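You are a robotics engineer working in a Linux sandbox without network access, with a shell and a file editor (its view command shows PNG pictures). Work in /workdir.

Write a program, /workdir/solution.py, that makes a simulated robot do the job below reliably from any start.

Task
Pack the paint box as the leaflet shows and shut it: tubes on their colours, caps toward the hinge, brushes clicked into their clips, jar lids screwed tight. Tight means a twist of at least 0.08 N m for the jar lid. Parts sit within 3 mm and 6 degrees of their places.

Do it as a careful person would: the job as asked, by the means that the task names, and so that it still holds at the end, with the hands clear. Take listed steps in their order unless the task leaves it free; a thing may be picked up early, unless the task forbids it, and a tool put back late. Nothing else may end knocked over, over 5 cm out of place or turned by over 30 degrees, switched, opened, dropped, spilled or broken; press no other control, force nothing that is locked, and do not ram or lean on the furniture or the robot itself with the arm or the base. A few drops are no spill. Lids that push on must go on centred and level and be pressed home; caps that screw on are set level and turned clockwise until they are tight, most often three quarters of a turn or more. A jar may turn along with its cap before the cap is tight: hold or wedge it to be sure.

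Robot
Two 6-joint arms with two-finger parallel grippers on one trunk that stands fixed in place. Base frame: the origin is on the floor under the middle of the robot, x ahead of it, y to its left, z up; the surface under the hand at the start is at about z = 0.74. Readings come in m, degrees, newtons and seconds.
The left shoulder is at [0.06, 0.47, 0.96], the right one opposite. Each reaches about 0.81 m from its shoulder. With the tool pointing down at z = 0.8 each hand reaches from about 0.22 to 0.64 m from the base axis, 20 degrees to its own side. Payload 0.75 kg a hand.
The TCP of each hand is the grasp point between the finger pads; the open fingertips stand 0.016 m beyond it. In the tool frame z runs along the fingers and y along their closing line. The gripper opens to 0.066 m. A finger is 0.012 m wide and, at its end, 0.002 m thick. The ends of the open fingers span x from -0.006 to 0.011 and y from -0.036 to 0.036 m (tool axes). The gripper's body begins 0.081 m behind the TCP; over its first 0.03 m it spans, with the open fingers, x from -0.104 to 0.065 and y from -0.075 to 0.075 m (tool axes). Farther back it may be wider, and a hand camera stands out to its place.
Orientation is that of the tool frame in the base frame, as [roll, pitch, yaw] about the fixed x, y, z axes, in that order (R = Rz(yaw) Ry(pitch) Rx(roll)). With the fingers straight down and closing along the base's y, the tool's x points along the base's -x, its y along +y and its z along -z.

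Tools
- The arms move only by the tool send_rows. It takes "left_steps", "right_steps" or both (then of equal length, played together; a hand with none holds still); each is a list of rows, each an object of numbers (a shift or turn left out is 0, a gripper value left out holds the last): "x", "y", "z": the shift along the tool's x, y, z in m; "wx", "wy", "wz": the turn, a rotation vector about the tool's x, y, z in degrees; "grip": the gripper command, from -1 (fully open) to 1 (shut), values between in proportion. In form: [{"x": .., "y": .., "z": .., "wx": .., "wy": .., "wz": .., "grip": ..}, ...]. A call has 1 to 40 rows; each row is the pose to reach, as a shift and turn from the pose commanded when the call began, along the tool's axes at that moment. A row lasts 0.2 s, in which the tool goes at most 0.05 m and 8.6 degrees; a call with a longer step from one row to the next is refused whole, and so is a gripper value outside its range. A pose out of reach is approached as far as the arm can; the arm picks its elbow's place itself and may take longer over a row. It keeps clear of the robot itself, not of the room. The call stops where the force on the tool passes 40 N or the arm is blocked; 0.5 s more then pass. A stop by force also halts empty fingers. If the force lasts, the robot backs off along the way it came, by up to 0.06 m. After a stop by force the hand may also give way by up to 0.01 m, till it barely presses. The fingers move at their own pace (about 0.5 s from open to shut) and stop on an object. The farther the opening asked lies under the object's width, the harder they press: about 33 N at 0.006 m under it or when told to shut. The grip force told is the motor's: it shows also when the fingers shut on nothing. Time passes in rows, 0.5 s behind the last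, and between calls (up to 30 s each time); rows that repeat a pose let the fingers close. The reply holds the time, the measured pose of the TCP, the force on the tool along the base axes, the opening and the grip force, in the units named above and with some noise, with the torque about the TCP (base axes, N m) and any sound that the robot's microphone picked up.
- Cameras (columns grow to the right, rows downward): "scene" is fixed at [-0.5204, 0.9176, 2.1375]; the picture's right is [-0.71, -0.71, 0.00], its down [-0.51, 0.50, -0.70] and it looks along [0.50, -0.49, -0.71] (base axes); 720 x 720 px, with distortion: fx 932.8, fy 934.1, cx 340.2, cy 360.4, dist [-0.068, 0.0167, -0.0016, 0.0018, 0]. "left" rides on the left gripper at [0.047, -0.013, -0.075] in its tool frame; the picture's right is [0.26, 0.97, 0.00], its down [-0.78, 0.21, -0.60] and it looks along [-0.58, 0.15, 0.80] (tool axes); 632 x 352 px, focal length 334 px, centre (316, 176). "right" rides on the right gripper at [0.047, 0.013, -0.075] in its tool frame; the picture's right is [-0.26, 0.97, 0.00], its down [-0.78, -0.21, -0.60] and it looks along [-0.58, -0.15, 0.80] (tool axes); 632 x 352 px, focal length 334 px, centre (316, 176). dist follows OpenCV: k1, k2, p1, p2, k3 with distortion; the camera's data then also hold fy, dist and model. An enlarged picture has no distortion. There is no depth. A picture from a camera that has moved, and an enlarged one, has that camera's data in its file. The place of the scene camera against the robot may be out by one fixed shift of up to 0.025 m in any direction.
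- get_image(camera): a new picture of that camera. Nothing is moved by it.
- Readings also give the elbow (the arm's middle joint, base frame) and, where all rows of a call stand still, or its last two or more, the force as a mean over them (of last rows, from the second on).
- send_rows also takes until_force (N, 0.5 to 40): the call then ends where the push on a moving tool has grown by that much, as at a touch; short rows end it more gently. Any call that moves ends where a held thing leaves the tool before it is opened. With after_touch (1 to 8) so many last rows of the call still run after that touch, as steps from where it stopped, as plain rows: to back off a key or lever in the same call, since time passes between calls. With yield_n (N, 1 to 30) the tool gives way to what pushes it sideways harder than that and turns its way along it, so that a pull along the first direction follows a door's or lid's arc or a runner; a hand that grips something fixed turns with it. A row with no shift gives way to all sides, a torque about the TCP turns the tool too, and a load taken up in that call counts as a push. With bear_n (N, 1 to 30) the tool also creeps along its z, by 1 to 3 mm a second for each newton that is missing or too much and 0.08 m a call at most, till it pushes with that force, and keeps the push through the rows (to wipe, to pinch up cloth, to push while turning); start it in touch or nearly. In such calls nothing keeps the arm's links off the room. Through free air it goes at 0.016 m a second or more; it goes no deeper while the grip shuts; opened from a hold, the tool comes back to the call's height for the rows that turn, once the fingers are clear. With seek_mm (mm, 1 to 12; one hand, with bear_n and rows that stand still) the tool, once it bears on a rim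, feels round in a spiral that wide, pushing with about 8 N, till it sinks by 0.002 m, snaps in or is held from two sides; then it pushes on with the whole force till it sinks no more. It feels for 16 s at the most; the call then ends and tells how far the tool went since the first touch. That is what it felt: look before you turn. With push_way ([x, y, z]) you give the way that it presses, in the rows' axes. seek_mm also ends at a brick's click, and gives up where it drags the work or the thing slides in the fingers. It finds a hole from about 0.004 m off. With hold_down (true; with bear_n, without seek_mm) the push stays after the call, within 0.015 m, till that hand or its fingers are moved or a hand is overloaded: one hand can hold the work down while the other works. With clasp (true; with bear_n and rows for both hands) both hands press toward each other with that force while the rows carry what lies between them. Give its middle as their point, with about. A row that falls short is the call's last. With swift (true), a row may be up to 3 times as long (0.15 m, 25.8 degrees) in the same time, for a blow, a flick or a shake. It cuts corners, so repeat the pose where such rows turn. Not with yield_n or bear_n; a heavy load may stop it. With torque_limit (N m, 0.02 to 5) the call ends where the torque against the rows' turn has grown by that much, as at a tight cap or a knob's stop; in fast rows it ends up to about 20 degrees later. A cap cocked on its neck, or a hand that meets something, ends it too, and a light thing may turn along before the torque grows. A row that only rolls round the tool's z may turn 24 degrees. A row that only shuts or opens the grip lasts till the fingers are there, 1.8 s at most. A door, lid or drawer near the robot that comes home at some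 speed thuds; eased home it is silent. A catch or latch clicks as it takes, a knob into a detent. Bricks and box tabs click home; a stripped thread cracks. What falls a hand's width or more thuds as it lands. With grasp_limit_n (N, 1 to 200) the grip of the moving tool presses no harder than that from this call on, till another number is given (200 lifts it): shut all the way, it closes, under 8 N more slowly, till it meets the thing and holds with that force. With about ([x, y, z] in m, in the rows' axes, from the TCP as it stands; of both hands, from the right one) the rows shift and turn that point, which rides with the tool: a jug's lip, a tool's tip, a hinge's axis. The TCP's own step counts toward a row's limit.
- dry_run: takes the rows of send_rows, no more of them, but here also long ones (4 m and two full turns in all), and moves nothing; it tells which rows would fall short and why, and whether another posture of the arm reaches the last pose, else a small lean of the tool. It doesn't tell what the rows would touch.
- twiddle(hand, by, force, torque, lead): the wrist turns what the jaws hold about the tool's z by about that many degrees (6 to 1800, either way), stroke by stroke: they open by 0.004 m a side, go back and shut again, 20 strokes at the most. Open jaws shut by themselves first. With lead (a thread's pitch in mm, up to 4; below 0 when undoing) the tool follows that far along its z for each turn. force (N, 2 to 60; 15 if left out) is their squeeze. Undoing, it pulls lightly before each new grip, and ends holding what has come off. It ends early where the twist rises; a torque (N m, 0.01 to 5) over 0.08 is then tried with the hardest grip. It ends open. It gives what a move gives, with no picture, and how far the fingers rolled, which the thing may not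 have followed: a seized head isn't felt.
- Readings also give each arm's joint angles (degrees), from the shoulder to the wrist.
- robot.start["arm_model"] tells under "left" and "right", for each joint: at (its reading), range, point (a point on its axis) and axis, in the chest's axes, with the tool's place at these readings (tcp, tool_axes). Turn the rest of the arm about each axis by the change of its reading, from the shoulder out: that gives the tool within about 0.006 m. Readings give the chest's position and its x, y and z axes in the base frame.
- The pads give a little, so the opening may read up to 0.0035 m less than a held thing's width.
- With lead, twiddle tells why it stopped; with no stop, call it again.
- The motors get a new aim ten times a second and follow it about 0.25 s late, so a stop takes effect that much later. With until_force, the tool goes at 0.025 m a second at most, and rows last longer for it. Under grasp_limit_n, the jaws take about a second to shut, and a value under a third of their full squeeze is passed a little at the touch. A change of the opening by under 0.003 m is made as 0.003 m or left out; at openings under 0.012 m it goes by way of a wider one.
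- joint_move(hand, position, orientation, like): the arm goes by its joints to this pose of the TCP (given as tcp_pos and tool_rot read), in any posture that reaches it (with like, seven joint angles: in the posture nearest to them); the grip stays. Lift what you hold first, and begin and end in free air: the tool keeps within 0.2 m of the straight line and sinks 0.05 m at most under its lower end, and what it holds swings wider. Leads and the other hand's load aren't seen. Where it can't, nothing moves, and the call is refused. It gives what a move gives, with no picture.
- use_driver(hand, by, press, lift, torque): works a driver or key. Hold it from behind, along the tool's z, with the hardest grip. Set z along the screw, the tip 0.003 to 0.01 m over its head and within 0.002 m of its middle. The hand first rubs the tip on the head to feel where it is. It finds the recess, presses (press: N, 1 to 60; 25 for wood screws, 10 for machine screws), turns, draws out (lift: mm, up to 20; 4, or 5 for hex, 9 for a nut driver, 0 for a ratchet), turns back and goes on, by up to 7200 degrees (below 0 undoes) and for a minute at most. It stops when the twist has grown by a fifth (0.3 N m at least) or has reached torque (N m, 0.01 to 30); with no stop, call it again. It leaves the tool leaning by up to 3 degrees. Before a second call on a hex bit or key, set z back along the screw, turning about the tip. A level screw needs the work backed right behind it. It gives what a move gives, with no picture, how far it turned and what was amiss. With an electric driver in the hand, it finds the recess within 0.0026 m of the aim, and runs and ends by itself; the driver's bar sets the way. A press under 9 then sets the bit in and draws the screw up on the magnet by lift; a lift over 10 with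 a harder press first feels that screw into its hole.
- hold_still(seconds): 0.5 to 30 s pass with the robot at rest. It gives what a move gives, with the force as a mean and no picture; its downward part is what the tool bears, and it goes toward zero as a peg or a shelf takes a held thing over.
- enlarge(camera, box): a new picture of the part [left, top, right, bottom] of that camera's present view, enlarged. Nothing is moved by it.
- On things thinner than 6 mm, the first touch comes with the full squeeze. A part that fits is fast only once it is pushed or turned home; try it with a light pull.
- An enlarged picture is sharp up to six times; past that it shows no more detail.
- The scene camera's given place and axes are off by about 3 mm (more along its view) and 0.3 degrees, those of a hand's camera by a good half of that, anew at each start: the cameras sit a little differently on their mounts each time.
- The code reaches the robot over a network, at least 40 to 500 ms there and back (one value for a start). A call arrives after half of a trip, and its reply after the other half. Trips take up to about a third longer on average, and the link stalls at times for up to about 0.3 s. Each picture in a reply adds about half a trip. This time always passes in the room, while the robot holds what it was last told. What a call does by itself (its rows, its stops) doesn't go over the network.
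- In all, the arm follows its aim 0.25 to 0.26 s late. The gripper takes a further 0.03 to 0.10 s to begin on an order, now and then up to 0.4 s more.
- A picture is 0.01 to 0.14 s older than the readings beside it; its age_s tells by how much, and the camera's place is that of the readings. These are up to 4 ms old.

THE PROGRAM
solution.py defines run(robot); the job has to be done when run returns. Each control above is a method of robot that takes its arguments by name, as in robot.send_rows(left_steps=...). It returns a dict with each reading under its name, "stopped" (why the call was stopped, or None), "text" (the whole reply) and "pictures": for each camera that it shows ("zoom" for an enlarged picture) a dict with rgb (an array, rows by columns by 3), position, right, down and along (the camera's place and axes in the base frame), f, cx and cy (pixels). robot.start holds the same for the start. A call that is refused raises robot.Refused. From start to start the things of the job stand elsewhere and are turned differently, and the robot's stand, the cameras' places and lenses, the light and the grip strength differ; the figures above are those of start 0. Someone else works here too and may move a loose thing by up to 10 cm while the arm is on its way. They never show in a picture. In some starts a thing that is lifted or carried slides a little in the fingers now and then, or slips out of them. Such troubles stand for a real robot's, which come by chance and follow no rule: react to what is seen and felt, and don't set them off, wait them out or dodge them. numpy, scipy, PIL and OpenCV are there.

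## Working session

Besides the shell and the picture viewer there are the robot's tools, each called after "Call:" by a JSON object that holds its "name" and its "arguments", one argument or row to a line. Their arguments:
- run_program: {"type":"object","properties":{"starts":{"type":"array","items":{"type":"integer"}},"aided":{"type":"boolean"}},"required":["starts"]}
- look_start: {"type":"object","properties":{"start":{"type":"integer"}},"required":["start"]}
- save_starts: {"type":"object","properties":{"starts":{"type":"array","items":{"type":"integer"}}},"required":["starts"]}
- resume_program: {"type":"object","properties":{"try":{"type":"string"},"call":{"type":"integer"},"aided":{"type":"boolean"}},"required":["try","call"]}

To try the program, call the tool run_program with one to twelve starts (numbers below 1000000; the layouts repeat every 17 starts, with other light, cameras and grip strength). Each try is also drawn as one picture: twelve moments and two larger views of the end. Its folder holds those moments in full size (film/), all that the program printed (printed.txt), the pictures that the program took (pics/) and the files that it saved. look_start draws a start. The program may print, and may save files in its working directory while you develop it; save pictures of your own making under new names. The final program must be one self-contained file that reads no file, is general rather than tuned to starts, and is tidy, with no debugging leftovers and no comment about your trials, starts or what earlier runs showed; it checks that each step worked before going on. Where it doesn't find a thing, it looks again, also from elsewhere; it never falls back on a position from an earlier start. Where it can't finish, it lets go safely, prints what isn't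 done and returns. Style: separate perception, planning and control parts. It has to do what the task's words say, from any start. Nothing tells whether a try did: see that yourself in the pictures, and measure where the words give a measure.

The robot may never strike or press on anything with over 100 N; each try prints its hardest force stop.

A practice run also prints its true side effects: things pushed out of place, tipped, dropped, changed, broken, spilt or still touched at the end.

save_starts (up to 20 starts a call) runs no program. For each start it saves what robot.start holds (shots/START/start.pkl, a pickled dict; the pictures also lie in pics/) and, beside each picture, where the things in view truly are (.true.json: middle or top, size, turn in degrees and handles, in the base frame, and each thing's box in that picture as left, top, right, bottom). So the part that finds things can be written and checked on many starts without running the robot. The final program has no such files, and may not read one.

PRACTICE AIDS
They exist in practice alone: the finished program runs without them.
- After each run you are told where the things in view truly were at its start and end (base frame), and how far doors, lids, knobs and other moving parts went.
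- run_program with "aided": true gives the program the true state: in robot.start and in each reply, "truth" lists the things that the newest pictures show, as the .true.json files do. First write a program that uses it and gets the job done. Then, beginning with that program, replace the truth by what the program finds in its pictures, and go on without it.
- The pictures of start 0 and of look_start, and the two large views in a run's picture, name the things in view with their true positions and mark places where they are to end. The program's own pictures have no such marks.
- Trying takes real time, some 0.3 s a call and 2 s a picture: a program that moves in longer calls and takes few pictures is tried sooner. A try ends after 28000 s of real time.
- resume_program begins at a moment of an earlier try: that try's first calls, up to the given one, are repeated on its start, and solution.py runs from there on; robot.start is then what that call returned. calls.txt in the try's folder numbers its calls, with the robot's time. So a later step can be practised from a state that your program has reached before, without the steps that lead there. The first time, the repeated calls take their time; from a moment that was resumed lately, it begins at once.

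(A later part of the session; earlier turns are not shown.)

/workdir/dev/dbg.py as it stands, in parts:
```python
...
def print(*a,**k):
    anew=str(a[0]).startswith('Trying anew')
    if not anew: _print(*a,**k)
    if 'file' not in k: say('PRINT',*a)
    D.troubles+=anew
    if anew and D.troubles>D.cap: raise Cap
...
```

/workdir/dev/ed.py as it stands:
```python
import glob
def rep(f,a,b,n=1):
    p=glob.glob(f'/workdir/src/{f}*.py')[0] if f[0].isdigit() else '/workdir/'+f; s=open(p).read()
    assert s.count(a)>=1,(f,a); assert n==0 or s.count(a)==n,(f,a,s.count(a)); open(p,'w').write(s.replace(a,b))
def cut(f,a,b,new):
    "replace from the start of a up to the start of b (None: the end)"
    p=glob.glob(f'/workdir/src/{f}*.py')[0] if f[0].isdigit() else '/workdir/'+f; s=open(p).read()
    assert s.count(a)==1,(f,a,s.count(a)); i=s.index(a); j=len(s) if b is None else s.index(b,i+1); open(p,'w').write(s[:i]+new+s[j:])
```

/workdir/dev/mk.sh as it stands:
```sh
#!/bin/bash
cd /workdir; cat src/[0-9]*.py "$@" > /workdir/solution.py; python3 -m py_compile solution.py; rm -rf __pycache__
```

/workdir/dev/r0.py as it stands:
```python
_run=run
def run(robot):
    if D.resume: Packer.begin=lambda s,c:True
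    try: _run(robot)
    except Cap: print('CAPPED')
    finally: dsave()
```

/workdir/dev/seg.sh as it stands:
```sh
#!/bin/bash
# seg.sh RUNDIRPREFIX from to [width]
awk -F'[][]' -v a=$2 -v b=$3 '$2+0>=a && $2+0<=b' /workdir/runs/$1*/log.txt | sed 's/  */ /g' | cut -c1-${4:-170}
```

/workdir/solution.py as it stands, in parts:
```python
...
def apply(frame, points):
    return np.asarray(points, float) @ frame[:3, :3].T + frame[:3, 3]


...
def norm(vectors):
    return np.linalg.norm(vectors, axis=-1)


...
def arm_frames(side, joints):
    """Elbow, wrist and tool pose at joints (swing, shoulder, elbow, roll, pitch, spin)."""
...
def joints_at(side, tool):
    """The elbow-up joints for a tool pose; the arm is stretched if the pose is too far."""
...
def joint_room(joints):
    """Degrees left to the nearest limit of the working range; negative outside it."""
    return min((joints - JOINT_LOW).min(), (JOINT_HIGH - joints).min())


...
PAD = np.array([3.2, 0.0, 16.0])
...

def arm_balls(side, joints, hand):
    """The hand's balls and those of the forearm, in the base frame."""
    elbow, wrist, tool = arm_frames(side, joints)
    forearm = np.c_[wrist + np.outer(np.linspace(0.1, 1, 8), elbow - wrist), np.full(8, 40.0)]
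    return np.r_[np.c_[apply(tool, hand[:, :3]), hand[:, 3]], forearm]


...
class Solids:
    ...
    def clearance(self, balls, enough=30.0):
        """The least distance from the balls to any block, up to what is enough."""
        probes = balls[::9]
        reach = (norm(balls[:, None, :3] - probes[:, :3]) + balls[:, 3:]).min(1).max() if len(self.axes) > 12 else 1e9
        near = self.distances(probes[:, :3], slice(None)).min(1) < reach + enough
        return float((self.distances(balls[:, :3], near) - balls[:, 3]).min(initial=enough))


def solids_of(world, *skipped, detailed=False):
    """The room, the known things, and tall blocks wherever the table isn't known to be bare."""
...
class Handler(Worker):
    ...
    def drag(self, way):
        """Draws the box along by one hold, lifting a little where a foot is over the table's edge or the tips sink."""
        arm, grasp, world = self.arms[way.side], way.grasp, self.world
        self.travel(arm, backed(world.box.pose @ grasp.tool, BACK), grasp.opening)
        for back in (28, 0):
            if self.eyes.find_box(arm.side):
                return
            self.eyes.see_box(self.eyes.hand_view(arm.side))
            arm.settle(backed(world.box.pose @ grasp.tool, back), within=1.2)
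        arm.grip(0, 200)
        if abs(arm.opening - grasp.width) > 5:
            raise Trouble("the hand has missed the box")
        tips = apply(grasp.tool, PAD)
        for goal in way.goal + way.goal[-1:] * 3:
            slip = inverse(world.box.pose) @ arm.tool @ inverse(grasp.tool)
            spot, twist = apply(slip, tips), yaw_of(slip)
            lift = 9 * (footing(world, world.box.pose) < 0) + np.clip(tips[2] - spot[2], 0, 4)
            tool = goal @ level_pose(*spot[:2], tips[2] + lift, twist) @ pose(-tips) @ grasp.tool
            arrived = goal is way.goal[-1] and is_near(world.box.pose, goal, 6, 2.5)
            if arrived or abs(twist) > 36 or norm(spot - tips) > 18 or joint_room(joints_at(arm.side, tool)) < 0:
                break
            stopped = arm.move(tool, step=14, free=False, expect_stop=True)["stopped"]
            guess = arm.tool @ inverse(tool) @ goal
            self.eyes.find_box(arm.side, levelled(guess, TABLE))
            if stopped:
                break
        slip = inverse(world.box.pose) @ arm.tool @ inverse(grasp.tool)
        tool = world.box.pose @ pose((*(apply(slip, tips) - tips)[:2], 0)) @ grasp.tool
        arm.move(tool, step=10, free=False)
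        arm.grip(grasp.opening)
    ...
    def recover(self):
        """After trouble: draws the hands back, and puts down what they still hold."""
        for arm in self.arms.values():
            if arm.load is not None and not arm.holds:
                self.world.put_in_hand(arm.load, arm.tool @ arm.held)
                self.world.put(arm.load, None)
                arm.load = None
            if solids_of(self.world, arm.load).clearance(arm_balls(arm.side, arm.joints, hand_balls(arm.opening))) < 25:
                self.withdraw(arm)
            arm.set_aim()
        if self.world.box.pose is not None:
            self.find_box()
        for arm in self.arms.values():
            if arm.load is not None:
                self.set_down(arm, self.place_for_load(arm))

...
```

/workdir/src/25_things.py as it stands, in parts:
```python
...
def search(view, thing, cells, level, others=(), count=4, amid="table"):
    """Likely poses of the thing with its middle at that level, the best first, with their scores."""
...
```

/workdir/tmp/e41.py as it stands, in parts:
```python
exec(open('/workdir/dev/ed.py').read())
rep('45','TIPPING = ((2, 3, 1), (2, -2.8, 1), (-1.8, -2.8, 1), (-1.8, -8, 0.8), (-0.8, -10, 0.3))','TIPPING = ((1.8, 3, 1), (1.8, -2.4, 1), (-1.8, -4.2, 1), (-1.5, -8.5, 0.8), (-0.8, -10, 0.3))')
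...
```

```bash
cd /workdir && python3 - <<'E'
exec(open('dev/ed.py').read())
rep('60','''        """Draws the box along by one hold, lifting a little where a foot is over the table's edge or the tips sink."""
''','''        """Draws the box along by one hold, lifting a little where a foot is over the table's edge or the tips sink.
        It ends early where the hold slips or the box swings toward the forearm."""
''')
rep('60','''        tips = apply(grasp.tool, PAD)
        for goal in''','''        tips, rooms = apply(grasp.tool, PAD), []
        for goal in''')
rep('60','''            if arrived or abs(twist) > 36 or norm(spot - tips) > 18 or joint_room(joints_at(arm.side, tool)) < 0:
                break
''','''            slipped = abs(twist) > 36 or norm(spot - tips) > 18
            rooms.append(solids_of(world).clearance(forearm_balls(arm.side, joints_at(arm.side, arm.tool)), 99.0))
            if arrived or slipped or 2 * rooms[-1] - rooms[-2:][0] < 5 or joint_room(joints_at(arm.side, tool)) < 0:
                break
''')
rep('10','''def arm_balls(side, joints, hand):
    """The hand's balls and those of the forearm, in the base frame."""
    elbow, wrist, tool = arm_frames(side, joints)
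    forearm = np.c_[wrist + np.outer(np.linspace(0.1, 1, 8), elbow - wrist), np.full(8, 40.0)]
    return np.r_[np.c_[apply(tool, hand[:, :3]), hand[:, 3]], forearm]
''','''def arm_balls(side, joints, hand=np.zeros((0, 4))):
    """The balls of the forearm and of a hand, in the base frame."""
    elbow, wrist, tool = arm_frames(side, joints)
    forearm = np.c_[wrist + np.outer(np.linspace(0.1, 1, 8), elbow - wrist), np.full(8, 40.0)]
    return np.r_[np.c_[apply(tool, hand[:, :3]), hand[:, 3]], forearm]
''')
rep('60','forearm_balls(arm.side','arm_balls(arm.side')
E
cat dev/r0.py | head -3; dev/mk.sh dev/dbg.py dev/r0.py; awk 'length>120' src/*.py; python3 -m pyflakes solution.py 2>&1 | grep -v "^solution.py:3[01]" | head; cp -r src tmp/src_050
```

```text
_run=run
def run(robot):
    if D.resume: Packer.begin=lambda s,c:True
python3.13: No module named pyflakes
```

Call:
{"name": "run_program", "arguments": {
  "starts": [68,69,71,73,74,76,77,78,80,82,83,84],
  "aided": true
}}

```text
start 68: the program ran to its end; ended at 1672 s after 800 calls; force stops 0; side effects: none; picture: runs/050_start68/film.png
truly, at the start (base frame, m): paint box middle [0.456, 0.005, 0.758], turned -85.0 degrees; white paint tube middle [0.344, 0.23, 0.749], turned -82.0 degrees; yellow paint tube middle [0.417, 0.464, 0.749], turned -140.0 degrees; orange paint tube middle [0.328, 0.295, 0.749], turned -104.0 degrees; red paint tube middle [0.486, 0.218, 0.749], turned 64.0 degrees; purple paint tube middle [0.286, 0.435, 0.749], turned -111.0 degrees; blue paint tube middle [0.657, 0.185, 0.749], turned -137.0 degrees; green paint tube middle [0.656, 0.316, 0.749], turned 27.0 degrees; wax jar middle [0.578, -0.452, 0.758], turned 82.0 degrees; wax jar middle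 [0.283, -0.132, 0.758], turned 108.0 degrees; red paint brush middle [0.435, -0.258, 0.756], turned 0.0 degrees; blue paint brush middle [0.435, -0.191, 0.756], turned 0.0 degrees; black paint brush middle [0.435, -0.225, 0.757], turned 0.0 degrees; jar lid middle [0.592, -0.241, 0.745], turned -50.0 degrees; jar lid middle [0.398, -0.336, 0.745], turned 125.0 degrees; brush rest middle [0.435, -0.225, 0.748], turned -90.0 degrees
truly, at the end (base frame, m): paint box middle [0.358, 0.006, 0.758], turned -88.0 degrees; orange paint tube middle [0.315, 0.064, 0.757], turned -89.0 degrees; red paint tube middle [0.317, 0.03, 0.757], turned -88.0 degrees; purple paint tube middle [0.318, -0.001, 0.757], turned -88.0 degrees; blue paint tube middle [0.318, -0.035, 0.757], turned -88.0 degrees; red paint brush middle [0.394, 0.034, 0.765], turned -88.0 degrees; blue paint brush middle [0.421, 0.035, 0.766], turned -88.0 degrees; black paint brush middle [0.448, 0.035, 0.767], turned -88.0 degrees
truly, parts that move: paint box lid turns from 0 (shut) to 105 (open) degrees: 105 at the start, 105 to 105 on the way, 105 at the end
The paint box is packed and shut.
calls 800 pics 204 real 2504 cpu 149 sim 1671.7

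start 69: the program ran to its end; ended at 1651 s after 882 calls; force stops 0; side effects: none; picture: runs/050_start69/film.png
truly, at the start (base frame, m): paint box middle [0.458, -0.034, 0.758], turned -91.0 degrees; white paint tube middle [0.454, 0.2, 0.749], turned 114.0 degrees; yellow paint tube middle [0.374, 0.326, 0.749], turned -65.0 degrees; orange paint tube middle [0.65, 0.211, 0.749], turned -82.0 degrees; red paint tube middle [0.31, 0.173, 0.749], turned 110.0 degrees; purple paint tube middle [0.266, 0.345, 0.749], turned -173.0 degrees; blue paint tube middle [0.565, 0.317, 0.749], turned 6.0 degrees; green paint tube middle [0.413, 0.438, 0.749], turned 150.0 degrees; wax jar middle [0.636, -0.438, 0.758], turned -164.0 degrees; tack tin middle [0.628, -0.278, 0.759], turned 94.0 degrees; red paint brush middle [0.359, -0.293, 0.756], turned 2.0 degrees; blue paint brush middle [0.357, -0.226, 0.756], turned 2.0 degrees; black paint brush middle [0.358, -0.26, 0.757], turned 2.0 degrees; jar lid middle [0.57, -0.34, 0.745], turned -37.0 degrees; jar lid middle [0.385, -0.472, 0.745], turned -45.0 degrees; brush rest middle [0.358, -0.26, 0.748], turned -88.0 degrees
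truly, at the end (base frame, m): paint box middle [0.358, 0.025, 0.758], turned -93.0 degrees; white paint tube middle [0.324, 0.152, 0.757], turned -91.0 degrees; yellow paint tube middle [0.322, 0.116, 0.757], turned -96.0 degrees; orange paint tube middle [0.319, 0.087, 0.757], turned -93.0 degrees; red paint tube middle [0.318, 0.054, 0.757], turned -93.0 degrees; purple paint tube middle [0.319, 0.017, 0.757], turned -96.0 degrees; blue paint tube middle [0.318, -0.013, 0.757], turned -92.0 degrees; green paint tube middle [0.314, -0.047, 0.757], turned -92.0 degrees; red paint brush middle [0.396, 0.05, 0.765], turned -93.0 degrees; blue paint brush middle [0.423, 0.049, 0.766], turned -93.0 degrees; black paint brush middle [0.45, 0.048, 0.766], turned -93.0 degrees
The paint box is packed and shut.
calls 882 pics 222 real 2480 cpu 155 sim 1650.6

start 71: the program ran to its end; ended at 1414 s after 760 calls; force stops 0; side effects: none; picture: runs/050_start71/film.png
truly, at the start (base frame, m): paint box middle [0.561, -0.004, 0.758], turned -173.0 degrees; white paint tube middle [0.458, 0.234, 0.749], turned 89.0 degrees; yellow paint tube middle [0.554, 0.323, 0.749], turned -40.0 degrees; orange paint tube middle [0.596, 0.493, 0.749], turned -97.0 degrees; red paint tube middle [0.314, -0.095, 0.749], turned 165.0 degrees; purple paint tube middle [0.41, 0.369, 0.749], turned 103.0 degrees; blue paint tube middle [0.308, 0.095, 0.749], turned -151.0 degrees; green paint tube middle [0.331, 0.276, 0.749], turned -134.0 degrees; wax jar middle [0.485, -0.438, 0.758], turned -57.0 degrees; wax jar middle [0.549, -0.436, 0.758], turned 127.0 degrees; tack tin middle [0.293, -0.447, 0.759], turned -173.0 degrees; red paint brush middle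 [0.422, -0.303, 0.756], turned 8.0 degrees; blue paint brush middle [0.413, -0.236, 0.756], turned 8.0 degrees; black paint brush middle [0.418, -0.269, 0.757], turned 8.0 degrees; jar lid middle [0.585, -0.326, 0.745], turned 90.0 degrees; jar lid middle [0.266, -0.325, 0.745], turned -40.0 degrees
truly, at the end (base frame, m): paint box middle [0.361, 0.05, 0.758], turned -94.0 degrees; white paint tube middle [0.329, 0.178, 0.757], turned -94.0 degrees; yellow paint tube middle [0.327, 0.143, 0.757], turned -96.0 degrees; orange paint tube middle [0.325, 0.111, 0.757], turned -94.0 degrees; red paint tube middle [0.321, 0.078, 0.757], turned -94.0 degrees; purple paint tube middle [0.321, 0.045, 0.757], turned -94.0 degrees; blue paint tube middle [0.318, 0.012, 0.757], turned -94.0 degrees; green paint tube middle [0.317, -0.022, 0.757], turned -94.0 degrees; red paint brush middle [0.4, 0.074, 0.765], turned -94.0 degrees; blue paint brush middle [0.427, 0.072, 0.766], turned -94.0 degrees; black paint brush middle [0.454, 0.07, 0.766], turned -94.0 degrees
truly, parts that move: paint box lid turns from 0 (shut) to 105 (open) degrees: 105 at the start, 105 to 105 on the way, 105 at the end
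The paint box is packed and shut.
calls 760 pics 201 real 2219 cpu 181 sim 1414.2

start 73: the program ran to its end; ended at 1657 s after 841 calls; force stops 0; side effects: none; picture: runs/050_start73/film.png
truly, at the start (base frame, m): paint box middle [0.577, 0.017, 0.758], turned 1.0 degrees; white paint tube middle [0.412, 0.216, 0.749], turned 100.0 degrees; yellow paint tube middle [0.282, 0.181, 0.749], turned 171.0 degrees; orange paint tube middle [0.572, 0.386, 0.749], turned 87.0 degrees; red paint tube middle [0.369, 0.29, 0.749], turned -59.0 degrees; purple paint tube middle [0.481, 0.502, 0.749], turned 37.0 degrees; blue paint tube middle [0.573, 0.249, 0.749], turned -110.0 degrees; green paint tube middle [0.373, 0.39, 0.749], turned -52.0 degrees; wax jar middle [0.353, -0.377, 0.758], turned 18.0 degrees; wax jar middle [0.514, -0.483, 0.758], turned 159.0 degrees; tack tin middle [0.539, -0.358, 0.759], turned 46.0 degrees; red paint brush middle [0.369, -0.254, 0.756], turned -6.0 degrees; blue paint brush middle [0.376, -0.187, 0.756], turned -6.0 degrees; black paint brush middle [0.373, -0.221, 0.757], turned -6.0 degrees; jar lid middle [0.44, -0.521, 0.745], turned 172.0 degrees; jar lid middle [0.519, -0.285, 0.745], turned -13.0 degrees
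truly, at the end (base frame, m): paint box middle [0.36, 0.048, 0.758], turned -90.0 degrees; white paint tube middle [0.32, 0.172, 0.757], turned -91.0 degrees; yellow paint tube middle [0.321, 0.139, 0.757], turned -90.0 degrees; orange paint tube middle [0.321, 0.107, 0.757], turned -90.0 degrees; red paint tube middle [0.32, 0.074, 0.757], turned -89.0 degrees; red paint brush middle [0.397, 0.075, 0.765], turned -90.0 degrees; blue paint brush middle [0.424, 0.075, 0.766], turned -90.0 degrees; black paint brush middle [0.451, 0.075, 0.766], turned -90.0 degrees
The paint box is packed and shut.
calls 841 pics 217 real 2475 cpu 155 sim 1657.3

start 74: the program ran to its end; ended at 1531 s after 799 calls; force stops 0; side effects: none; picture: runs/050_start74/film.png
truly, at the start (base frame, m): paint box middle [0.526, -0.043, 0.758], turned 91.0 degrees; white paint tube middle [0.485, 0.179, 0.749], turned 145.0 degrees; yellow paint tube middle [0.268, 0.076, 0.749], turned 176.0 degrees; orange paint tube middle [0.679, 0.294, 0.749], turned 105.0 degrees; purple paint tube middle [0.406, 0.473, 0.749], turned 7.0 degrees; blue paint tube middle [0.492, 0.297, 0.749], turned -136.0 degrees; green paint tube middle [0.336, 0.346, 0.749], turned -71.0 degrees; wax jar middle [0.386, -0.562, 0.758], turned 105.0 degrees; wax jar middle [0.513, -0.474, 0.758], turned -96.0 degrees; tack tin middle [0.511, -0.403, 0.759], turned -52.0 degrees; red paint brush middle [0.515, -0.321, 0.756], turned -10.0 degrees; blue paint brush middle [0.526, -0.255, 0.756], turned -10.0 degrees; black paint brush middle [0.521, -0.288, 0.757], turned -10.0 degrees; jar lid middle [0.279, -0.157, 0.745], turned -76.0 degrees; jar lid middle [0.37, -0.348, 0.745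], turned -89.0 degrees; paint box lid middle [0.357, -0.047, 0.879], turned to 105.0 degrees (shut 0.0, open 105.0)
truly, at the end (base frame, m): paint box middle [0.342, 0.035, 0.758], turned -93.0 degrees; white paint tube middle [0.307, 0.161, 0.757], turned -93.0 degrees; yellow paint tube middle [0.306, 0.128, 0.757], turned -94.0 degrees; orange paint tube middle [0.306, 0.096, 0.757], turned -94.0 degrees; red paint tube middle [0.303, 0.064, 0.757], turned -93.0 degrees; purple paint tube middle [0.302, 0.03, 0.757], turned -93.0 degrees; blue paint tube middle [0.302, -0.004, 0.757], turned -93.0 degrees; green paint tube middle [0.298, -0.037, 0.757], turned -93.0 degrees; red paint brush middle [0.381, 0.06, 0.765], turned -93.0 degrees; blue paint brush middle [0.408, 0.058, 0.766], turned -93.0 degrees; black paint brush middle [0.435, 0.057, 0.766], turned -93.0 degrees
truly, parts that move: paint box lid turns from 0 (shut) to 105 (open) degrees: 105 at the start, 105 to 105 on the way, 105 at the end
The paint box is packed and shut.
calls 799 pics 207 real 2401 cpu 144 sim 1530.5

start 76: the program ran to its end; ended at 1022 s after 508 calls; force stops 0; side effects: none; picture: runs/050_start76/film.png
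truly, at the start (base frame, m): paint box middle [0.58, -0.046, 0.758], turned 88.0 degrees; white paint tube middle [0.722, 0.221, 0.749], turned -164.0 degrees; yellow paint tube middle [0.61, 0.17, 0.749], turned 74.0 degrees; orange paint tube middle [0.534, 0.252, 0.749], turned 105.0 degrees; red paint tube middle [0.461, 0.178, 0.749], turned -67.0 degrees; purple paint tube middle [0.411, 0.293, 0.749], turned 21.0 degrees; blue paint tube middle [0.618, 0.398, 0.749], turned 66.0 degrees; green paint tube middle [0.401, 0.509, 0.749], turned 5.0 degrees; wax jar middle [0.557, -0.399, 0.758], turned 11.0 degrees; wax jar middle [0.563, -0.577, 0.758], turned 100.0 degrees; tack tin middle [0.657, -0.386, 0.759], turned 111.0 degrees; red paint brush middle [0.522, -0.332, 0.756], turned -1.0 degrees; blue paint brush middle [0.524, -0.265, 0.756], turned -1.0 degrees; black paint brush middle [0.523, -0.299, 0.757], turned -1.0 degrees; jar lid middle [0.506, -0.481, 0.745], turned 149.0 degrees; jar lid middle [0.403, -0.544, 0.745], turned 32.0 degrees
truly, at the end (base frame, m): paint box middle [0.447, 0.038, 0.758], turned -88.0 degrees; white paint tube middle [0.402, 0.16, 0.757], turned -88.0 degrees; yellow paint tube middle [0.403, 0.129, 0.757], turned -88.0 degrees; orange paint tube middle [0.405, 0.095, 0.757], turned -88.0 degrees; red paint tube middle [0.406, 0.061, 0.757], turned -88.0 degrees; purple paint tube middle [0.408, 0.03, 0.757], turned -88.0 degrees; blue paint tube middle [0.409, -0.004, 0.757], turned -88.0 degrees; green paint tube middle [0.411, -0.039, 0.757], turned -89.0 degrees; wax jar middle [0.557, -0.399, 0.758], turned 11.0 degrees; wax jar middle [0.563, -0.577, 0.758], turned 100.0 degrees; tack tin middle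 [0.657, -0.386, 0.759], turned 111.0 degrees; red paint brush middle [0.483, 0.066, 0.765], turned -88.0 degrees; blue paint brush middle [0.51, 0.067, 0.766], turned -88.0 degrees; black paint brush middle [0.523, -0.299, 0.757], turned -1.0 degrees; jar lid middle [0.506, -0.481, 0.745], turned 149.0 degrees; jar lid middle [0.403, -0.544, 0.745], turned 32.0 degrees
CAPPED
calls 508 pics 168 real 1604 cpu 172 sim 1021.6

start 77: the program ran to its end; ended at 1776 s after 996 calls; force stops 0; side effects: pochade white broken; picture: runs/050_start77/film.png
truly, at the start (base frame, m): paint box middle [0.544, 0.07, 0.758], turned 87.0 degrees; white paint tube middle [0.653, 0.32, 0.749], turned 78.0 degrees; yellow paint tube middle [0.374, 0.274, 0.749], turned 82.0 degrees; orange paint tube middle [0.536, 0.319, 0.749], turned 125.0 degrees; red paint tube middle [0.55, 0.517, 0.749], turned -119.0 degrees; purple paint tube middle [0.367, 0.511, 0.749], turned 135.0 degrees; blue paint tube middle [0.372, 0.356, 0.749], turned 96.0 degrees; green paint tube middle [0.506, 0.427, 0.749], turned 96.0 degrees; wax jar middle [0.324, -0.18, 0.758], turned 148.0 degrees; wax jar middle [0.59, -0.365, 0.758], turned 107.0 degrees; tack tin middle [0.368, -0.316, 0.759], turned 117.0 degrees; red paint brush middle [0.492, -0.252, 0.756], turned -8.0 degrees; blue paint brush middle [0.502, -0.186, 0.756], turned -8.0 degrees; black paint brush middle [0.497, -0.219, 0.757], turned -8.0 degrees; jar lid middle [0.348, -0.248, 0.745], turned 91.0 degrees; jar lid middle [0.363, -0.397, 0.745], turned 45.0 degrees
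truly, at the end (base frame, m): paint box middle [0.382, 0.046, 0.758], turned -88.0 degrees; white paint tube middle [0.341, 0.169, 0.756], turned -89.0 degrees; yellow paint tube middle [0.34, 0.136, 0.757], turned -88.0 degrees; orange paint tube middle [0.341, 0.104, 0.757], turned -89.0 degrees; red paint tube middle [0.34, 0.07, 0.757], turned -89.0 degrees; purple paint tube middle [0.342, 0.037, 0.757], turned -89.0 degrees; blue paint tube middle [0.343, 0.004, 0.757], turned -88.0 degrees; green paint tube middle [0.344, -0.029, 0.757], turned -88.0 degrees; red paint brush middle [0.418, 0.074, 0.765], turned -88.0 degrees; blue paint brush middle [0.445, 0.075, 0.766], turned -88.0 degrees; black paint brush middle [0.472, 0.076, 0.766], turned -88.0 degrees
The paint box is packed and shut.
calls 996 pics 268 real 2626 cpu 177 sim 1775.7

start 78: the program ran to its end; ended at 1924 s after 965 calls; force stops 0; side effects: none; picture: runs/050_start78/film.png
truly, at the start (base frame, m): paint box middle [0.522, 0.027, 0.758], turned 104.0 degrees; white paint tube middle [0.495, 0.259, 0.749], turned 100.0 degrees; yellow paint tube middle [0.373, 0.236, 0.749], turned 79.0 degrees; orange paint tube middle [0.421, 0.396, 0.749], turned 87.0 degrees; red paint tube middle [0.292, 0.337, 0.749], turned -173.0 degrees; purple paint tube middle [0.337, 0.518, 0.749], turned -100.0 degrees; blue paint tube middle [0.618, 0.337, 0.749], turned -140.0 degrees; green paint tube middle [0.5, 0.498, 0.749], turned 146.0 degrees; wax jar middle [0.294, -0.081, 0.758], turned 111.0 degrees; wax jar middle [0.332, -0.142, 0.758], turned -13.0 degrees; tack tin middle [0.364, -0.413, 0.759], turned -77.0 degrees; red paint brush middle [0.441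, -0.27, 0.756], turned 5.0 degrees; blue paint brush middle [0.435, -0.204, 0.756], turned 5.0 degrees; black paint brush middle [0.438, -0.237, 0.757], turned 5.0 degrees; jar lid middle [0.444, -0.357, 0.745], turned 160.0 degrees; jar lid middle [0.563, -0.358, 0.745], turned 113.0 degrees
truly, at the end (base frame, m): paint box middle [0.359, 0.065, 0.758], turned -91.0 degrees; white paint tube middle [0.323, 0.191, 0.757], turned -91.0 degrees; yellow paint tube middle [0.321, 0.158, 0.757], turned -91.0 degrees; orange paint tube middle [0.321, 0.125, 0.757], turned -91.0 degrees; red paint tube middle [0.318, 0.091, 0.757], turned -91.0 degrees; purple paint tube middle [0.319, 0.058, 0.757], turned -91.0 degrees; blue paint tube middle [0.32, 0.027, 0.757], turned -90.0 degrees; green paint tube middle [0.32, -0.007, 0.757], turned -91.0 degrees; wax jar middle [0.302, -0.051, 0.766], turned -2.0 degrees; wax jar middle [0.355, -0.051, 0.766], turned -92.0 degrees; tack tin middle [0.425, -0.052, 0.767], turned -91.0 degrees; red paint brush middle [0.397, 0.092, 0.765], turned -91.0 degrees; blue paint brush middle [0.424, 0.092, 0.766], turned -91.0 degrees; black paint brush middle [0.451, 0.091, 0.766], turned -91.0 degrees; jar lid middle [0.355, -0.051, 0.782], turned 68.0 degrees; jar lid middle [0.302, -0.051, 0.782], turned 67.0 degrees
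Not done: the white tube is not in its place; the box is not shut.
calls 965 pics 266 real 2775 cpu 208 sim 1923.4

start 80: the program ran to its end; ended at 1398 s after 759 calls; force stops 0; side effects: none; picture: runs/050_start80/film.png
truly, at the start (base frame, m): paint box middle [0.365, 0.074, 0.758], turned -88.0 degrees; white paint tube middle [0.475, 0.276, 0.749], turned 85.0 degrees; yellow paint tube middle [0.418, 0.38, 0.749], turned 34.0 degrees; red paint tube middle [0.273, 0.345, 0.749], turned 79.0 degrees; purple paint tube middle [0.316, 0.284, 0.749], turned 91.0 degrees; blue paint tube middle [0.37, 0.542, 0.749], turned 99.0 degrees; green paint tube middle [0.27, 0.49, 0.749], turned 177.0 degrees; wax jar middle [0.538, -0.27, 0.758], turned -81.0 degrees; wax jar middle [0.32, -0.278, 0.758], turned -111.0 degrees; tack tin middle [0.412, -0.335, 0.759], turned 166.0 degrees; red paint brush middle [0.397, -0.199, 0.756], turned 9.0 degrees; blue paint brush middle [0.387, -0.133, 0.756], turned 9.0 degrees; black paint brush middle [0.392, -0.166, 0.757], turned 9.0 degrees; jar lid middle [0.285, -0.334, 0.745], turned 3.0 degrees; jar lid middle [0.241, -0.255, 0.745], turned 28.0 degrees; paint box lid middle [0.534, 0.082, 0.879], turned to 105.0 degrees (shut 0.0, open 105.0)
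truly, at the end (base frame, m): paint box middle [0.365, 0.075, 0.758], turned -88.0 degrees; white paint tube middle [0.319, 0.198, 0.757], turned -87.0 degrees; yellow paint tube middle [0.319, 0.165, 0.757], turned -88.0 degrees; orange paint tube middle [0.322, 0.131, 0.757], turned -88.0 degrees; red paint tube middle [0.324, 0.098, 0.757], turned -88.0 degrees; purple paint tube middle [0.325, 0.066, 0.757], turned -87.0 degrees; blue paint tube middle [0.326, 0.034, 0.757], turned -88.0 degrees; green paint tube middle [0.327, 0.0, 0.757], turned -88.0 degrees; wax jar middle [0.366, -0.043, 0.766], turned 1.0 degrees; wax jar middle [0.313, -0.045, 0.766], turned -178.0 degrees; tack tin middle [0.436, -0.04, 0.767], turned -88.0 degrees; red paint brush middle [0.4, 0.103, 0.765], turned -87.0 degrees; blue paint brush middle [0.427, 0.104, 0.766], turned -88.0 degrees; black paint brush middle [0.454, 0.105, 0.766], turned -88.0 degrees; jar lid middle [0.366, -0.043, 0.782], turned -61.0 degrees
truly, parts that move: paint box lid turns from 0 (shut) to 105 (open) degrees: 105 at the start, 105 to 105 on the way, 105 at the end
The paint box is packed and shut.
calls 759 pics 178 real 2196 cpu 130 sim 1397.9

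start 82: the program ran to its end; ended at 1491 s after 788 calls; force stops 0; side effects: none; picture: runs/050_start82/film.png
truly, at the start (base frame, m): paint box middle [0.523, 0.049, 0.758], turned 9.0 degrees; white paint tube middle [0.433, 0.314, 0.749], turned -47.0 degrees; yellow paint tube middle [0.421, 0.417, 0.749], turned -62.0 degrees; orange paint tube middle [0.548, 0.412, 0.749], turned -2.0 degrees; red paint tube middle [0.318, 0.266, 0.749], turned -91.0 degrees; purple paint tube middle [0.322, 0.394, 0.749], turned -7.0 degrees; blue paint tube middle [0.576, 0.258, 0.749], turned 48.0 degrees; green paint tube middle [0.508, 0.536, 0.749], turned -74.0 degrees; wax jar middle [0.265, -0.326, 0.758], turned 134.0 degrees; wax jar middle [0.655, -0.219, 0.758], turned 136.0 degrees; tack tin middle [0.634, -0.145, 0.759], turned 87.0 degrees; red paint brush middle [0.456, -0.217, 0.756], turned 11.0 degrees; blue paint brush middle [0.443, -0.151, 0.756], turned 11.0 degrees; black paint brush middle [0.45, -0.184, 0.757], turned 11.0 degrees; jar lid middle [0.327, -0.327, 0.745], turned 62.0 degrees; jar lid middle [0.276, -0.207, 0.745], turned 174.0 degrees
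truly, at the end (base frame, m): paint box middle [0.35, 0.068, 0.758], turned -86.0 degrees; white paint tube middle [0.301, 0.19, 0.757], turned -84.0 degrees; yellow paint tube middle [0.303, 0.157, 0.757], turned -86.0 degrees; orange paint tube middle [0.304, 0.123, 0.757], turned -86.0 degrees; red paint tube middle [0.308, 0.091, 0.757], turned -86.0 degrees; purple paint tube middle [0.31, 0.059, 0.757], turned -86.0 degrees; blue paint tube middle [0.313, 0.024, 0.757], turned -86.0 degrees; green paint tube middle [0.316, -0.007, 0.757], turned -86.0 degrees; wax jar middle [0.303, -0.052, 0.766], turned 94.0 degrees; red paint brush middle [0.385, 0.098, 0.765], turned -86.0 degrees; blue paint brush middle [0.412, 0.1, 0.766], turned -86.0 degrees; black paint brush middle [0.439, 0.102, 0.766], turned -86.0 degrees
The paint box is packed and shut.
calls 788 pics 207 real 2309 cpu 135 sim 1490.8

start 83: the program ran to its end; ended at 1633 s after 942 calls; force stops 0; side effects: none; picture: runs/050_start83/film.png
truly, at the start (base frame, m): paint box middle [0.44, 0.064, 0.758], turned -98.0 degrees; white paint tube middle [0.274, 0.561, 0.749], turned 100.0 degrees; yellow paint tube middle [0.485, 0.294, 0.749], turned -119.0 degrees; orange paint tube middle [0.59, 0.442, 0.749], turned -125.0 degrees; red paint tube middle [0.251, 0.013, 0.749], turned 175.0 degrees; purple paint tube middle [0.459, 0.507, 0.749], turned 158.0 degrees; blue paint tube middle [0.381, 0.379, 0.749], turned -10.0 degrees; green paint tube middle [0.269, 0.38, 0.749], turned 62.0 degrees; wax jar middle [0.416, -0.326, 0.758], turned 147.0 degrees; wax jar middle [0.244, -0.26, 0.758], turned 27.0 degrees; tack tin middle [0.552, -0.393, 0.759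], turned -65.0 degrees; red paint brush middle [0.462, -0.242, 0.756], turned -13.0 degrees; blue paint brush middle [0.477, -0.177, 0.756], turned -13.0 degrees; black paint brush middle [0.469, -0.209, 0.757], turned -13.0 degrees; jar lid middle [0.503, -0.324, 0.745], turned -30.0 degrees; jar lid middle [0.372, -0.192, 0.745], turned -61.0 degrees
truly, at the end (base frame, m): paint box middle [0.341, 0.048, 0.758], turned -90.0 degrees; white paint tube middle [0.301, 0.173, 0.757], turned -89.0 degrees; yellow paint tube middle [0.301, 0.14, 0.757], turned -90.0 degrees; orange paint tube middle [0.3, 0.107, 0.757], turned -90.0 degrees; red paint tube middle [0.301, 0.074, 0.757], turned -90.0 degrees; purple paint tube middle [0.301, 0.041, 0.757], turned -90.0 degrees; blue paint tube middle [0.302, 0.008, 0.757], turned -90.0 degrees; green paint tube middle [0.302, -0.025, 0.757], turned -90.0 degrees; wax jar middle [0.286, -0.069, 0.766], turned -1.0 degrees; wax jar middle [0.339, -0.069, 0.766], turned -91.0 degrees; red paint brush middle [0.378, 0.075, 0.765], turned -90.0 degrees; blue paint brush middle [0.405, 0.075, 0.766], turned -90.0 degrees; black paint brush middle [0.432, 0.075, 0.766], turned -90.0 degrees; jar lid middle [0.286, -0.069, 0.782], turned -121.0 degrees; jar lid middle [0.339, -0.069, 0.782], turned -151.0 degrees
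The paint box is packed and shut.
calls 942 pics 227 real 2483 cpu 142 sim 1632.3

start 84: the program ran to its end; ended at 1749 s after 989 calls; force stops 0; side effects: none; picture: runs/050_start84/film.png
truly, at the start (base frame, m): paint box middle [0.407, -0.025, 0.758], turned 178.0 degrees; white paint tube middle [0.292, 0.309, 0.749], turned 78.0 degrees; yellow paint tube middle [0.262, 0.241, 0.749], turned -84.0 degrees; orange paint tube middle [0.453, 0.309, 0.749], turned -80.0 degrees; red paint tube middle [0.269, 0.164, 0.749], turned 131.0 degrees; purple paint tube middle [0.277, 0.414, 0.749], turned 43.0 degrees; blue paint tube middle [0.413, 0.19, 0.749], turned 9.0 degrees; wax jar middle [0.255, -0.36, 0.758], turned -21.0 degrees; wax jar middle [0.487, -0.33, 0.758], turned 17.0 degrees; tack tin middle [0.518, -0.505, 0.759], turned 7.0 degrees; red paint brush middle [0.352, -0.277, 0.756], turned 4.0 degrees; blue paint brush middle [0.347, -0.21, 0.756], turned 4.0 degrees; black paint brush middle [0.349, -0.244, 0.757], turned 4.0 degrees; jar lid middle [0.257, -0.533, 0.745], turned 153.0 degrees; jar lid middle [0.348, -0.454, 0.745], turned 29.0 degrees; paint box lid middle [0.401, -0.194, 0.879], turned to 105.0 degrees (shut 0.0, open 105.0)
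truly, at the end (base frame, m): paint box middle [0.365, 0.036, 0.758], turned -91.0 degrees; white paint tube middle [0.328, 0.162, 0.757], turned -91.0 degrees; yellow paint tube middle [0.328, 0.128, 0.757], turned -92.0 degrees; orange paint tube middle [0.327, 0.096, 0.757], turned -91.0 degrees; red paint tube middle [0.325, 0.061, 0.757], turned -92.0 degrees; purple paint tube middle [0.324, 0.03, 0.757], turned -92.0 degrees; blue paint tube middle [0.326, -0.004, 0.757], turned -91.0 degrees; green paint tube middle [0.325, -0.037, 0.757], turned -92.0 degrees; red paint brush middle [0.403, 0.062, 0.765], turned -91.0 degrees; blue paint brush middle [0.43, 0.061, 0.766], turned -91.0 degrees; black paint brush middle [0.457, 0.06, 0.767], turned -91.0 degrees
truly, parts that move: paint box lid turns from 0 (shut) to 105 (open) degrees: 105 at the start, 105 to 105 on the way, 105 at the end
The paint box is packed and shut.
calls 989 pics 262 real 2633 cpu 234 sim 1749.3
```

```bash
cd /workdir; for r in runs/050_*; do echo $r; grep "PRINT\|leant" $r/log.txt | cut -c1-150 | head -12; done
```

```text
runs/050_start68
[159] PRINT Trying anew: the orange tube is not where it was.
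[178] PRINT Trying anew: the orange tube lies otherwise than planned.
[800] PRINT The paint box is packed and shut.
[800] PRINT calls 800 pics 204 real 2504 cpu 149 sim 1671.7
runs/050_start69
[19] PRINT astray [ 0.   0.6 -2.2  0.2  1.1  0.7]
[375] PRINT astray [-0.2 -1.2  1.8  0.3 -1.2 -0.6]
[882] PRINT The paint box is packed and shut.
[882] PRINT calls 882 pics 222 real 2480 cpu 155 sim 1650.6
runs/050_start71
[73] PRINT Trying anew: stopped in row 6 (left hand): the held thing left the tool; the commanded pose is now the measured one.
[80] PRINT Trying anew: the blue tube lies otherwise than planned.
[273] PRINT Trying anew: stopped in row 6 (left hand): the held thing left the tool; the commanded pose is now the measured one.
[280] PRINT Trying anew: the blue tube lies otherwise than planned.
[317] PRINT Trying anew: stopped in row 6 (left hand): the held thing left the tool; the commanded pose is now the measured one.
[760] PRINT The paint box is packed and shut.
[760] PRINT calls 760 pics 201 real 2219 cpu 181 sim 1414.2
runs/050_start73
[30] PRINT astray [-0.   0.7 -1.6  0.1  0.5 -0.2]
[137] PRINT Trying anew: the white tube is not where it was.
[841] PRINT The paint box is packed and shut.
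[841] PRINT calls 841 pics 217 real 2475 cpu 155 sim 1657.3
runs/050_start74
[377] PRINT Trying anew: the red brush is not where it was.
[393] PRINT astray [-0.  -1.   1.8  0.1 -1.1  0. ]
[799] PRINT The paint box is packed and shut.
[799] PRINT calls 799 pics 207 real 2401 cpu 144 sim 1530.5
runs/050_start76
[8] PRINT astray [ 0.2 -1.1  1.7 -0.2 -1.1  0.6]
[44] PRINT Trying anew: the yellow tube is not where it was.
[490] PRINT Trying anew: there is no way to move the black brush.
[493] PRINT Trying anew: there is no way to move the black brush.
[496] PRINT Trying anew: there is no way to move the black brush.
[499] PRINT Trying anew: there is no way to move the black brush.
[502] PRINT Trying anew: there is no way to move the black brush.
[505] PRINT Trying anew: there is no way to move the black brush.
[508] PRINT Trying anew: there is no way to move the black brush.
[508] PRINT CAPPED
[508] PRINT calls 508 pics 168 real 1604 cpu 172 sim 1021.6
runs/050_start77
[202] PRINT Trying anew: stopped in row 5 (left hand): the held thing left the tool; the commanded pose is now the measured one.
[221] PRINT Trying anew: the hand has missed the white tube.
[222] PRINT recover failed OutOfReach('a pose was out of reach') pening, **({} if force is None else {"grasp_limit_n": force}))            ~~~~~~~~~^^
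[480] PRINT Trying anew: the blue brush lies otherwise than planned.
[548] PRINT astray [-0.1  0.8 -1.6  0.2  1.   0.3]
[558] PRINT astray [-0.2  1.3 -2.  -0.4  1.   0.6]
[996] PRINT The paint box is packed and shut.
[996] PRINT calls 996 pics 268 real 2626 cpu 177 sim 1775.7
runs/050_start78
[700] PRINT Trying anew: the jar has turned in the fingers.
[912] PRINT Trying anew: stopped in row 5 (left hand): the held thing left the tool; the commanded pose is now the measured one.
[943] PRINT Trying anew: stopped in row 5 (left hand): the held thing left the tool; the commanded pose is now the measured one.
[965] PRINT Not done: the white tube is not in its place; the box is not shut.
[965] PRINT calls 965 pics 266 real 2775 cpu 208 sim 1923.4
runs/050_start80
[135] PRINT Trying anew: the red tube is not where it was.
[759] PRINT The paint box is packed and shut.
[759] PRINT calls 759 pics 178 real 2196 cpu 130 sim 1397.9
runs/050_start82
[257] PRINT Trying anew: the purple tube lies otherwise than planned.
[396] PRINT astray [ 0.1  0.9 -1.9  0.2  0.7  0.4]
[788] PRINT The paint box is packed and shut.
[788] PRINT calls 788 pics 207 real 2309 cpu 135 sim 1490.8
runs/050_start83
[153] PRINT Trying anew: the orange tube is not where it was.
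[379] PRINT Trying anew: the hand has missed the blue brush.
[942] PRINT The paint box is packed and shut.
[942] PRINT calls 942 pics 227 real 2483 cpu 142 sim 1632.3
runs/050_start84
[14] PRINT astray [ 0.2  0.8 -1.9 -0.3  0.9  0.3]
[44] PRINT astray [-0.1  0.9 -1.8  0.2  1.2 -0.4]
[181] PRINT Trying anew: stopped in row 7 (left hand): the held thing left the tool; the commanded pose is now the measured one.
[392] PRINT Trying anew: stopped in row 5 (left hand): the held thing left the tool; the commanded pose is now the measured one.
[421] PRINT Trying anew: the blue tube lies otherwise than planned.
[428] PRINT Trying anew: the blue tube lies otherwise than planned.
[461] PRINT Trying anew: stopped in row 3 (left hand): the held thing left the tool; the commanded pose is now the measured one.
[565] PRINT Trying anew: the red brush lies otherwise than planned.
[643] PRINT Trying anew: the black brush lies otherwise than planned.
[989] PRINT The paint box is packed and shut.
[989] PRINT calls 989 pics 262 real 2633 cpu 234 sim 1749.3
```

```bash
cd /workdir; dev/seg.sh 050_start77 178 262 190 | grep -v "boxfit" | head -90
```

```text
[178] settled [ 0.5 0.1 -0.2] 0.3
[179] height [0.6 0.6 1.4]
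[180] height [0.7 0.8 0.9]
[182] pressed [-126.5 -23.2 26.8]
[182] height [0.5 1.5 0.3]
[185] ok white tube sup 0.80 n 123 col 0.80 sh 0.83 [339.5 166.2 757.5] err [-1.5 0.2 0.5 0.6] 0 -0.5798020609905615
[185] righted [ 1.6 2.4 -0.5 0. ] tilt 0
[187] ok white tube sup 0.82 n 159 col 0.82 sh 1.00 [339. 166.1 757.5] err [-2. 0.1 0.5 0.6] 0 0.19640214454871166
[189] ok white tube sup 0.78 n 135 col 0.77 sh 1.00 [339. 166. 757.5] err [-2. -0. 0.5 0.6] 0 0.412734965610918
[189] packed white tube False (array([ 1.2, 2.4, -0. , 0.1]), 0) true [ 1.6 2.4 -0.5 0. ] tilt 0
[189] ===== pack white tube 2 t=370 real=653
[191] ok white tube sup 0.84 n 134 col 0.77 sh 1.00 [339.3 166.2 757.5] err [-1.7 0.2 0.5 0.6] 0 0.600614845194598
[191] ok white tube sup 0.84 n 134 col 0.77 sh 1.00 [339.3 166.2 757.5] err [-1.7 0.2 0.5 0.6] 0 0.600614845194598
[191] take white tube left [339.3 166.2 757.5] tilt 16 [-52. 38. 92. 10. 63. 120.]
[193] ok white tube sup 0.74 n 123 col 0.74 sh 0.84 [339. 166.5 757.5] err [-2. 0.5 0.5 0.8] 0 2.1793633435458393
[196] settled [ 0.7 0.7 -0.2] 0.2
[197] ok white tube sup 0.79 n 231 col 0.64 sh 0.90 [339.5 166.5 757.5] err [-1.5 0.5 0.5 0.6] 0 1.8594625819091055
[200] settled [ 1. -3.1 5.3] 0.7
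[201] grip 0.0 -> 18.2
[202] ! send_rows ['stopped in row 5 (left hand): the held thing left the tool; the commanded pose is now the measured one']
[202] PRINT Trying anew: stopped in row 5 (left hand): the held thing left the tool; the commanded pose is now the measured one.
[202] recover path, step=max(step, 25), **options) ~~~~~~~~~~~^^^^^^^^^^^^^^^^^^^^^^^^^^^^^^^^^^^^^ File "solution.py", line 2229, in follow reply = self.send(aims + aims[-1:], opening, **op
[203] grip 8.0 -> 8.0
[207] ===== pack white tube 3 t=402 real=695
[209] seek_in_box white tube True [-1.5 0.2 -2.1 0.3]
[211] take white tube left [345.7 169.2 757.5] tilt 29 [-53. 47. 78. 16. 80. -63.]
[213] ok white tube sup 0.63 n 68 col 0.69 sh 0.53 [347.2 171. 755.8] err [ 6.2 2. -1.2 2.4] 0 None
[216] settled [ 0.8 -0.5 1.1] 0.2
[217] ok white tube sup 0.96 n 98 col 0.70 sh 0.51 [340.2 170.8 755.7] err [-0.8 1.8 -1.3 -0. ] 0 None
[220] settled [ 5.5 -7.1 10.2] 1.9
[221] grip 0.0 -> 6.1
[221] PRINT Trying anew: the hand has missed the white tube.
[221] recover Traceback (most recent call last): File "solution.py", line 3077, in g r=f(s,*a,**k) File "solution.py", line 2769, in pack self.take(way) ~~~~~~~~~^^^^^ File "solution.py", li
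[222] ! send_rows ["left hand out of reach, approached as far as the arm can: row 1 (row 1: the arm can't take that pose from this posture; short by 0.0 m and 3.0 degrees)"]
[222] PRINT recover failed OutOfReach('a pose was out of reach') pening, **({} if force is None else {"grasp_limit_n": force})) ~~~~~~~~~^^^^^^^^^^^^^^^^^^^^^^^^^^^^^^^^^^^^^^^^^^^^^^^^^^^^^
[222] recover Traceback (most recent call last): File "solution.py", line 3077, in g r=f(s,*a,**k) File "solution.py", line 2769, in pack self.take(way) ~~~~~~~~~^^^^^ File "solution.py", li
[223] grip 22.1 -> 22.1
[227] ===== pack yellow tube 0 t=444 real=754
[227] take yellow tube left [371.7 275. 749.3] tilt 0 [-32. 26. 118. 0. 37. -25.]
[229] ok yellow tube sup 0.87 n 262 col 0.79 sh 0.90 [372.2 274.9 749.3] err [-1.8 0.9 0.3 0.4] 0 -1.0296249833620845
[232] settled [-2.4 1.3 -1.9] 0.5
[233] ok yellow tube sup 0.83 n 338 col 0.81 sh 0.92 [372.1 274.7 749.3] err [-1.9 0.7 0.3 0.4] 0 -0.3930819586245934
[235] settled [-0.3 1. -0.4] 0.4
[236] grip 0.0 -> 20.8
[240] held 0.77 368 [ 0.4 0.3 -0.2 0. 0. 0.3] est [ 1.6 0.1 43.2 -0.4] true [ 1.6 1.2 43.5 -1. ] tilt 2
[243] settled [-0.3 1. -1.2] 0.4
[244] held 0.82 385 [-0. 0. 0. 0. 0. -0.1] est [-0.6 -0.2 20.1 0.2] true [-0.4 0.3 20.5 0. ] tilt 2
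[247] settled [-0.8 0.8 -1.8] 0.1
[248] height [ 0.2 -0.7 -0.8]
[248] settled [ 0.2 -0.7 -0.8] 0.2
[248] lowered True [ 0.2 -0.7 -0.5]
[249] grip 26.8 -> 25.0
[250] released [ 0.6 1.3 -0.5 0. ] tilt 0
[253] ok yellow tube sup 0.92 n 227 col 0.64 sh 0.89 [338.6 136. 757.5] err [-1.4 -0. 0.5 -0.3] 0 0.7836848767646036
[253] packed yellow tube True (array([-1.2, 0.2, -0. , -0.8]), 0) true [ 0.6 1.3 -0.5 0. ] tilt 0
[253] ===== pack orange tube 0 t=479 real=811
[253] take orange tube left [532.9 321.5 749.3] tilt 0 [-18. 43. 83. 0. 54. -54.]
[255] ok orange tube sup 0.97 n 231 col 0.82 sh 0.87 [533.2 321.9 749.3] err [-2.8 2.9 0.3 0.9] 0 -3.2940615435145935
[257] settled [-0.2 -0.7 -0.6] 0.1
[258] ok orange tube sup 0.87 n 331 col 0.78 sh 0.90 [533.3 322.1 749.3] err [-2.7 3.1 0.3 0.9] 0 -3.731383978694999
[259] settled [0.2 0.5 0.1] 0.2
[260] grip 0.0 -> 20.8
```

```bash
cd /workdir && for r in runs/050_*; do echo "== $r"; awk '/inspected/{buf=""; on=1; next} on&&/^      /{buf=buf "\n" $0; next} {on=0} END{print buf}' $r/log.txt | python3 -c "
import sys,re,math
for l in sys.stdin:
    m=re.search(r'^\s*(.*?) (True|False) .*true \[(.*?)\] tilt (\S+)',l)
    if m:
        v=[float(x) for x in m[3].split()]
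        if math.hypot(v[0],v[1])>2.3 or abs(v[3])>3 and 'lid' not in m[1] or m[4] not in('0','1','2','None') and 'brush' not in m[1] or m[2]=='False': print('  ',l.strip()[:130])
"; done
```

```text
== runs/050_start68
== runs/050_start69
   yellow tube True [ 2.4  0.   0.  -3.2] true [ 3.  -0.6 -0.5 -3. ] tilt 0
   purple tube True [ 1.6  1.2 -0.  -2.9] true [ 3.   1.6 -0.5 -3. ] tilt 0
== runs/050_start71
== runs/050_start73
== runs/050_start74
== runs/050_start76
== runs/050_start77
   white tube True [ 0.4  2.1 -0.  -0.6] true [ 0.6  3.4 -1.5 -1. ] tilt 2
== runs/050_start78
   white tube False [-0.2  0.7  0.  -0.2] true [-0.4  1.9 -0.5  0. ] tilt 0
   green tube True [-0.4  1.8 -0.   0.2] true [-0.3  2.4 -0.5  0. ] tilt 0
   tin True [-0.2  0.8 -0.  -0.3] true [-1.2  2.3  0.   0. ] tilt 0
== runs/050_start80
   yellow tube True [-0.3 -2.  -0.  -1. ] true [ 0.4 -2.7 -0.5  0. ] tilt 0
== runs/050_start82
== runs/050_start83
== runs/050_start84
```

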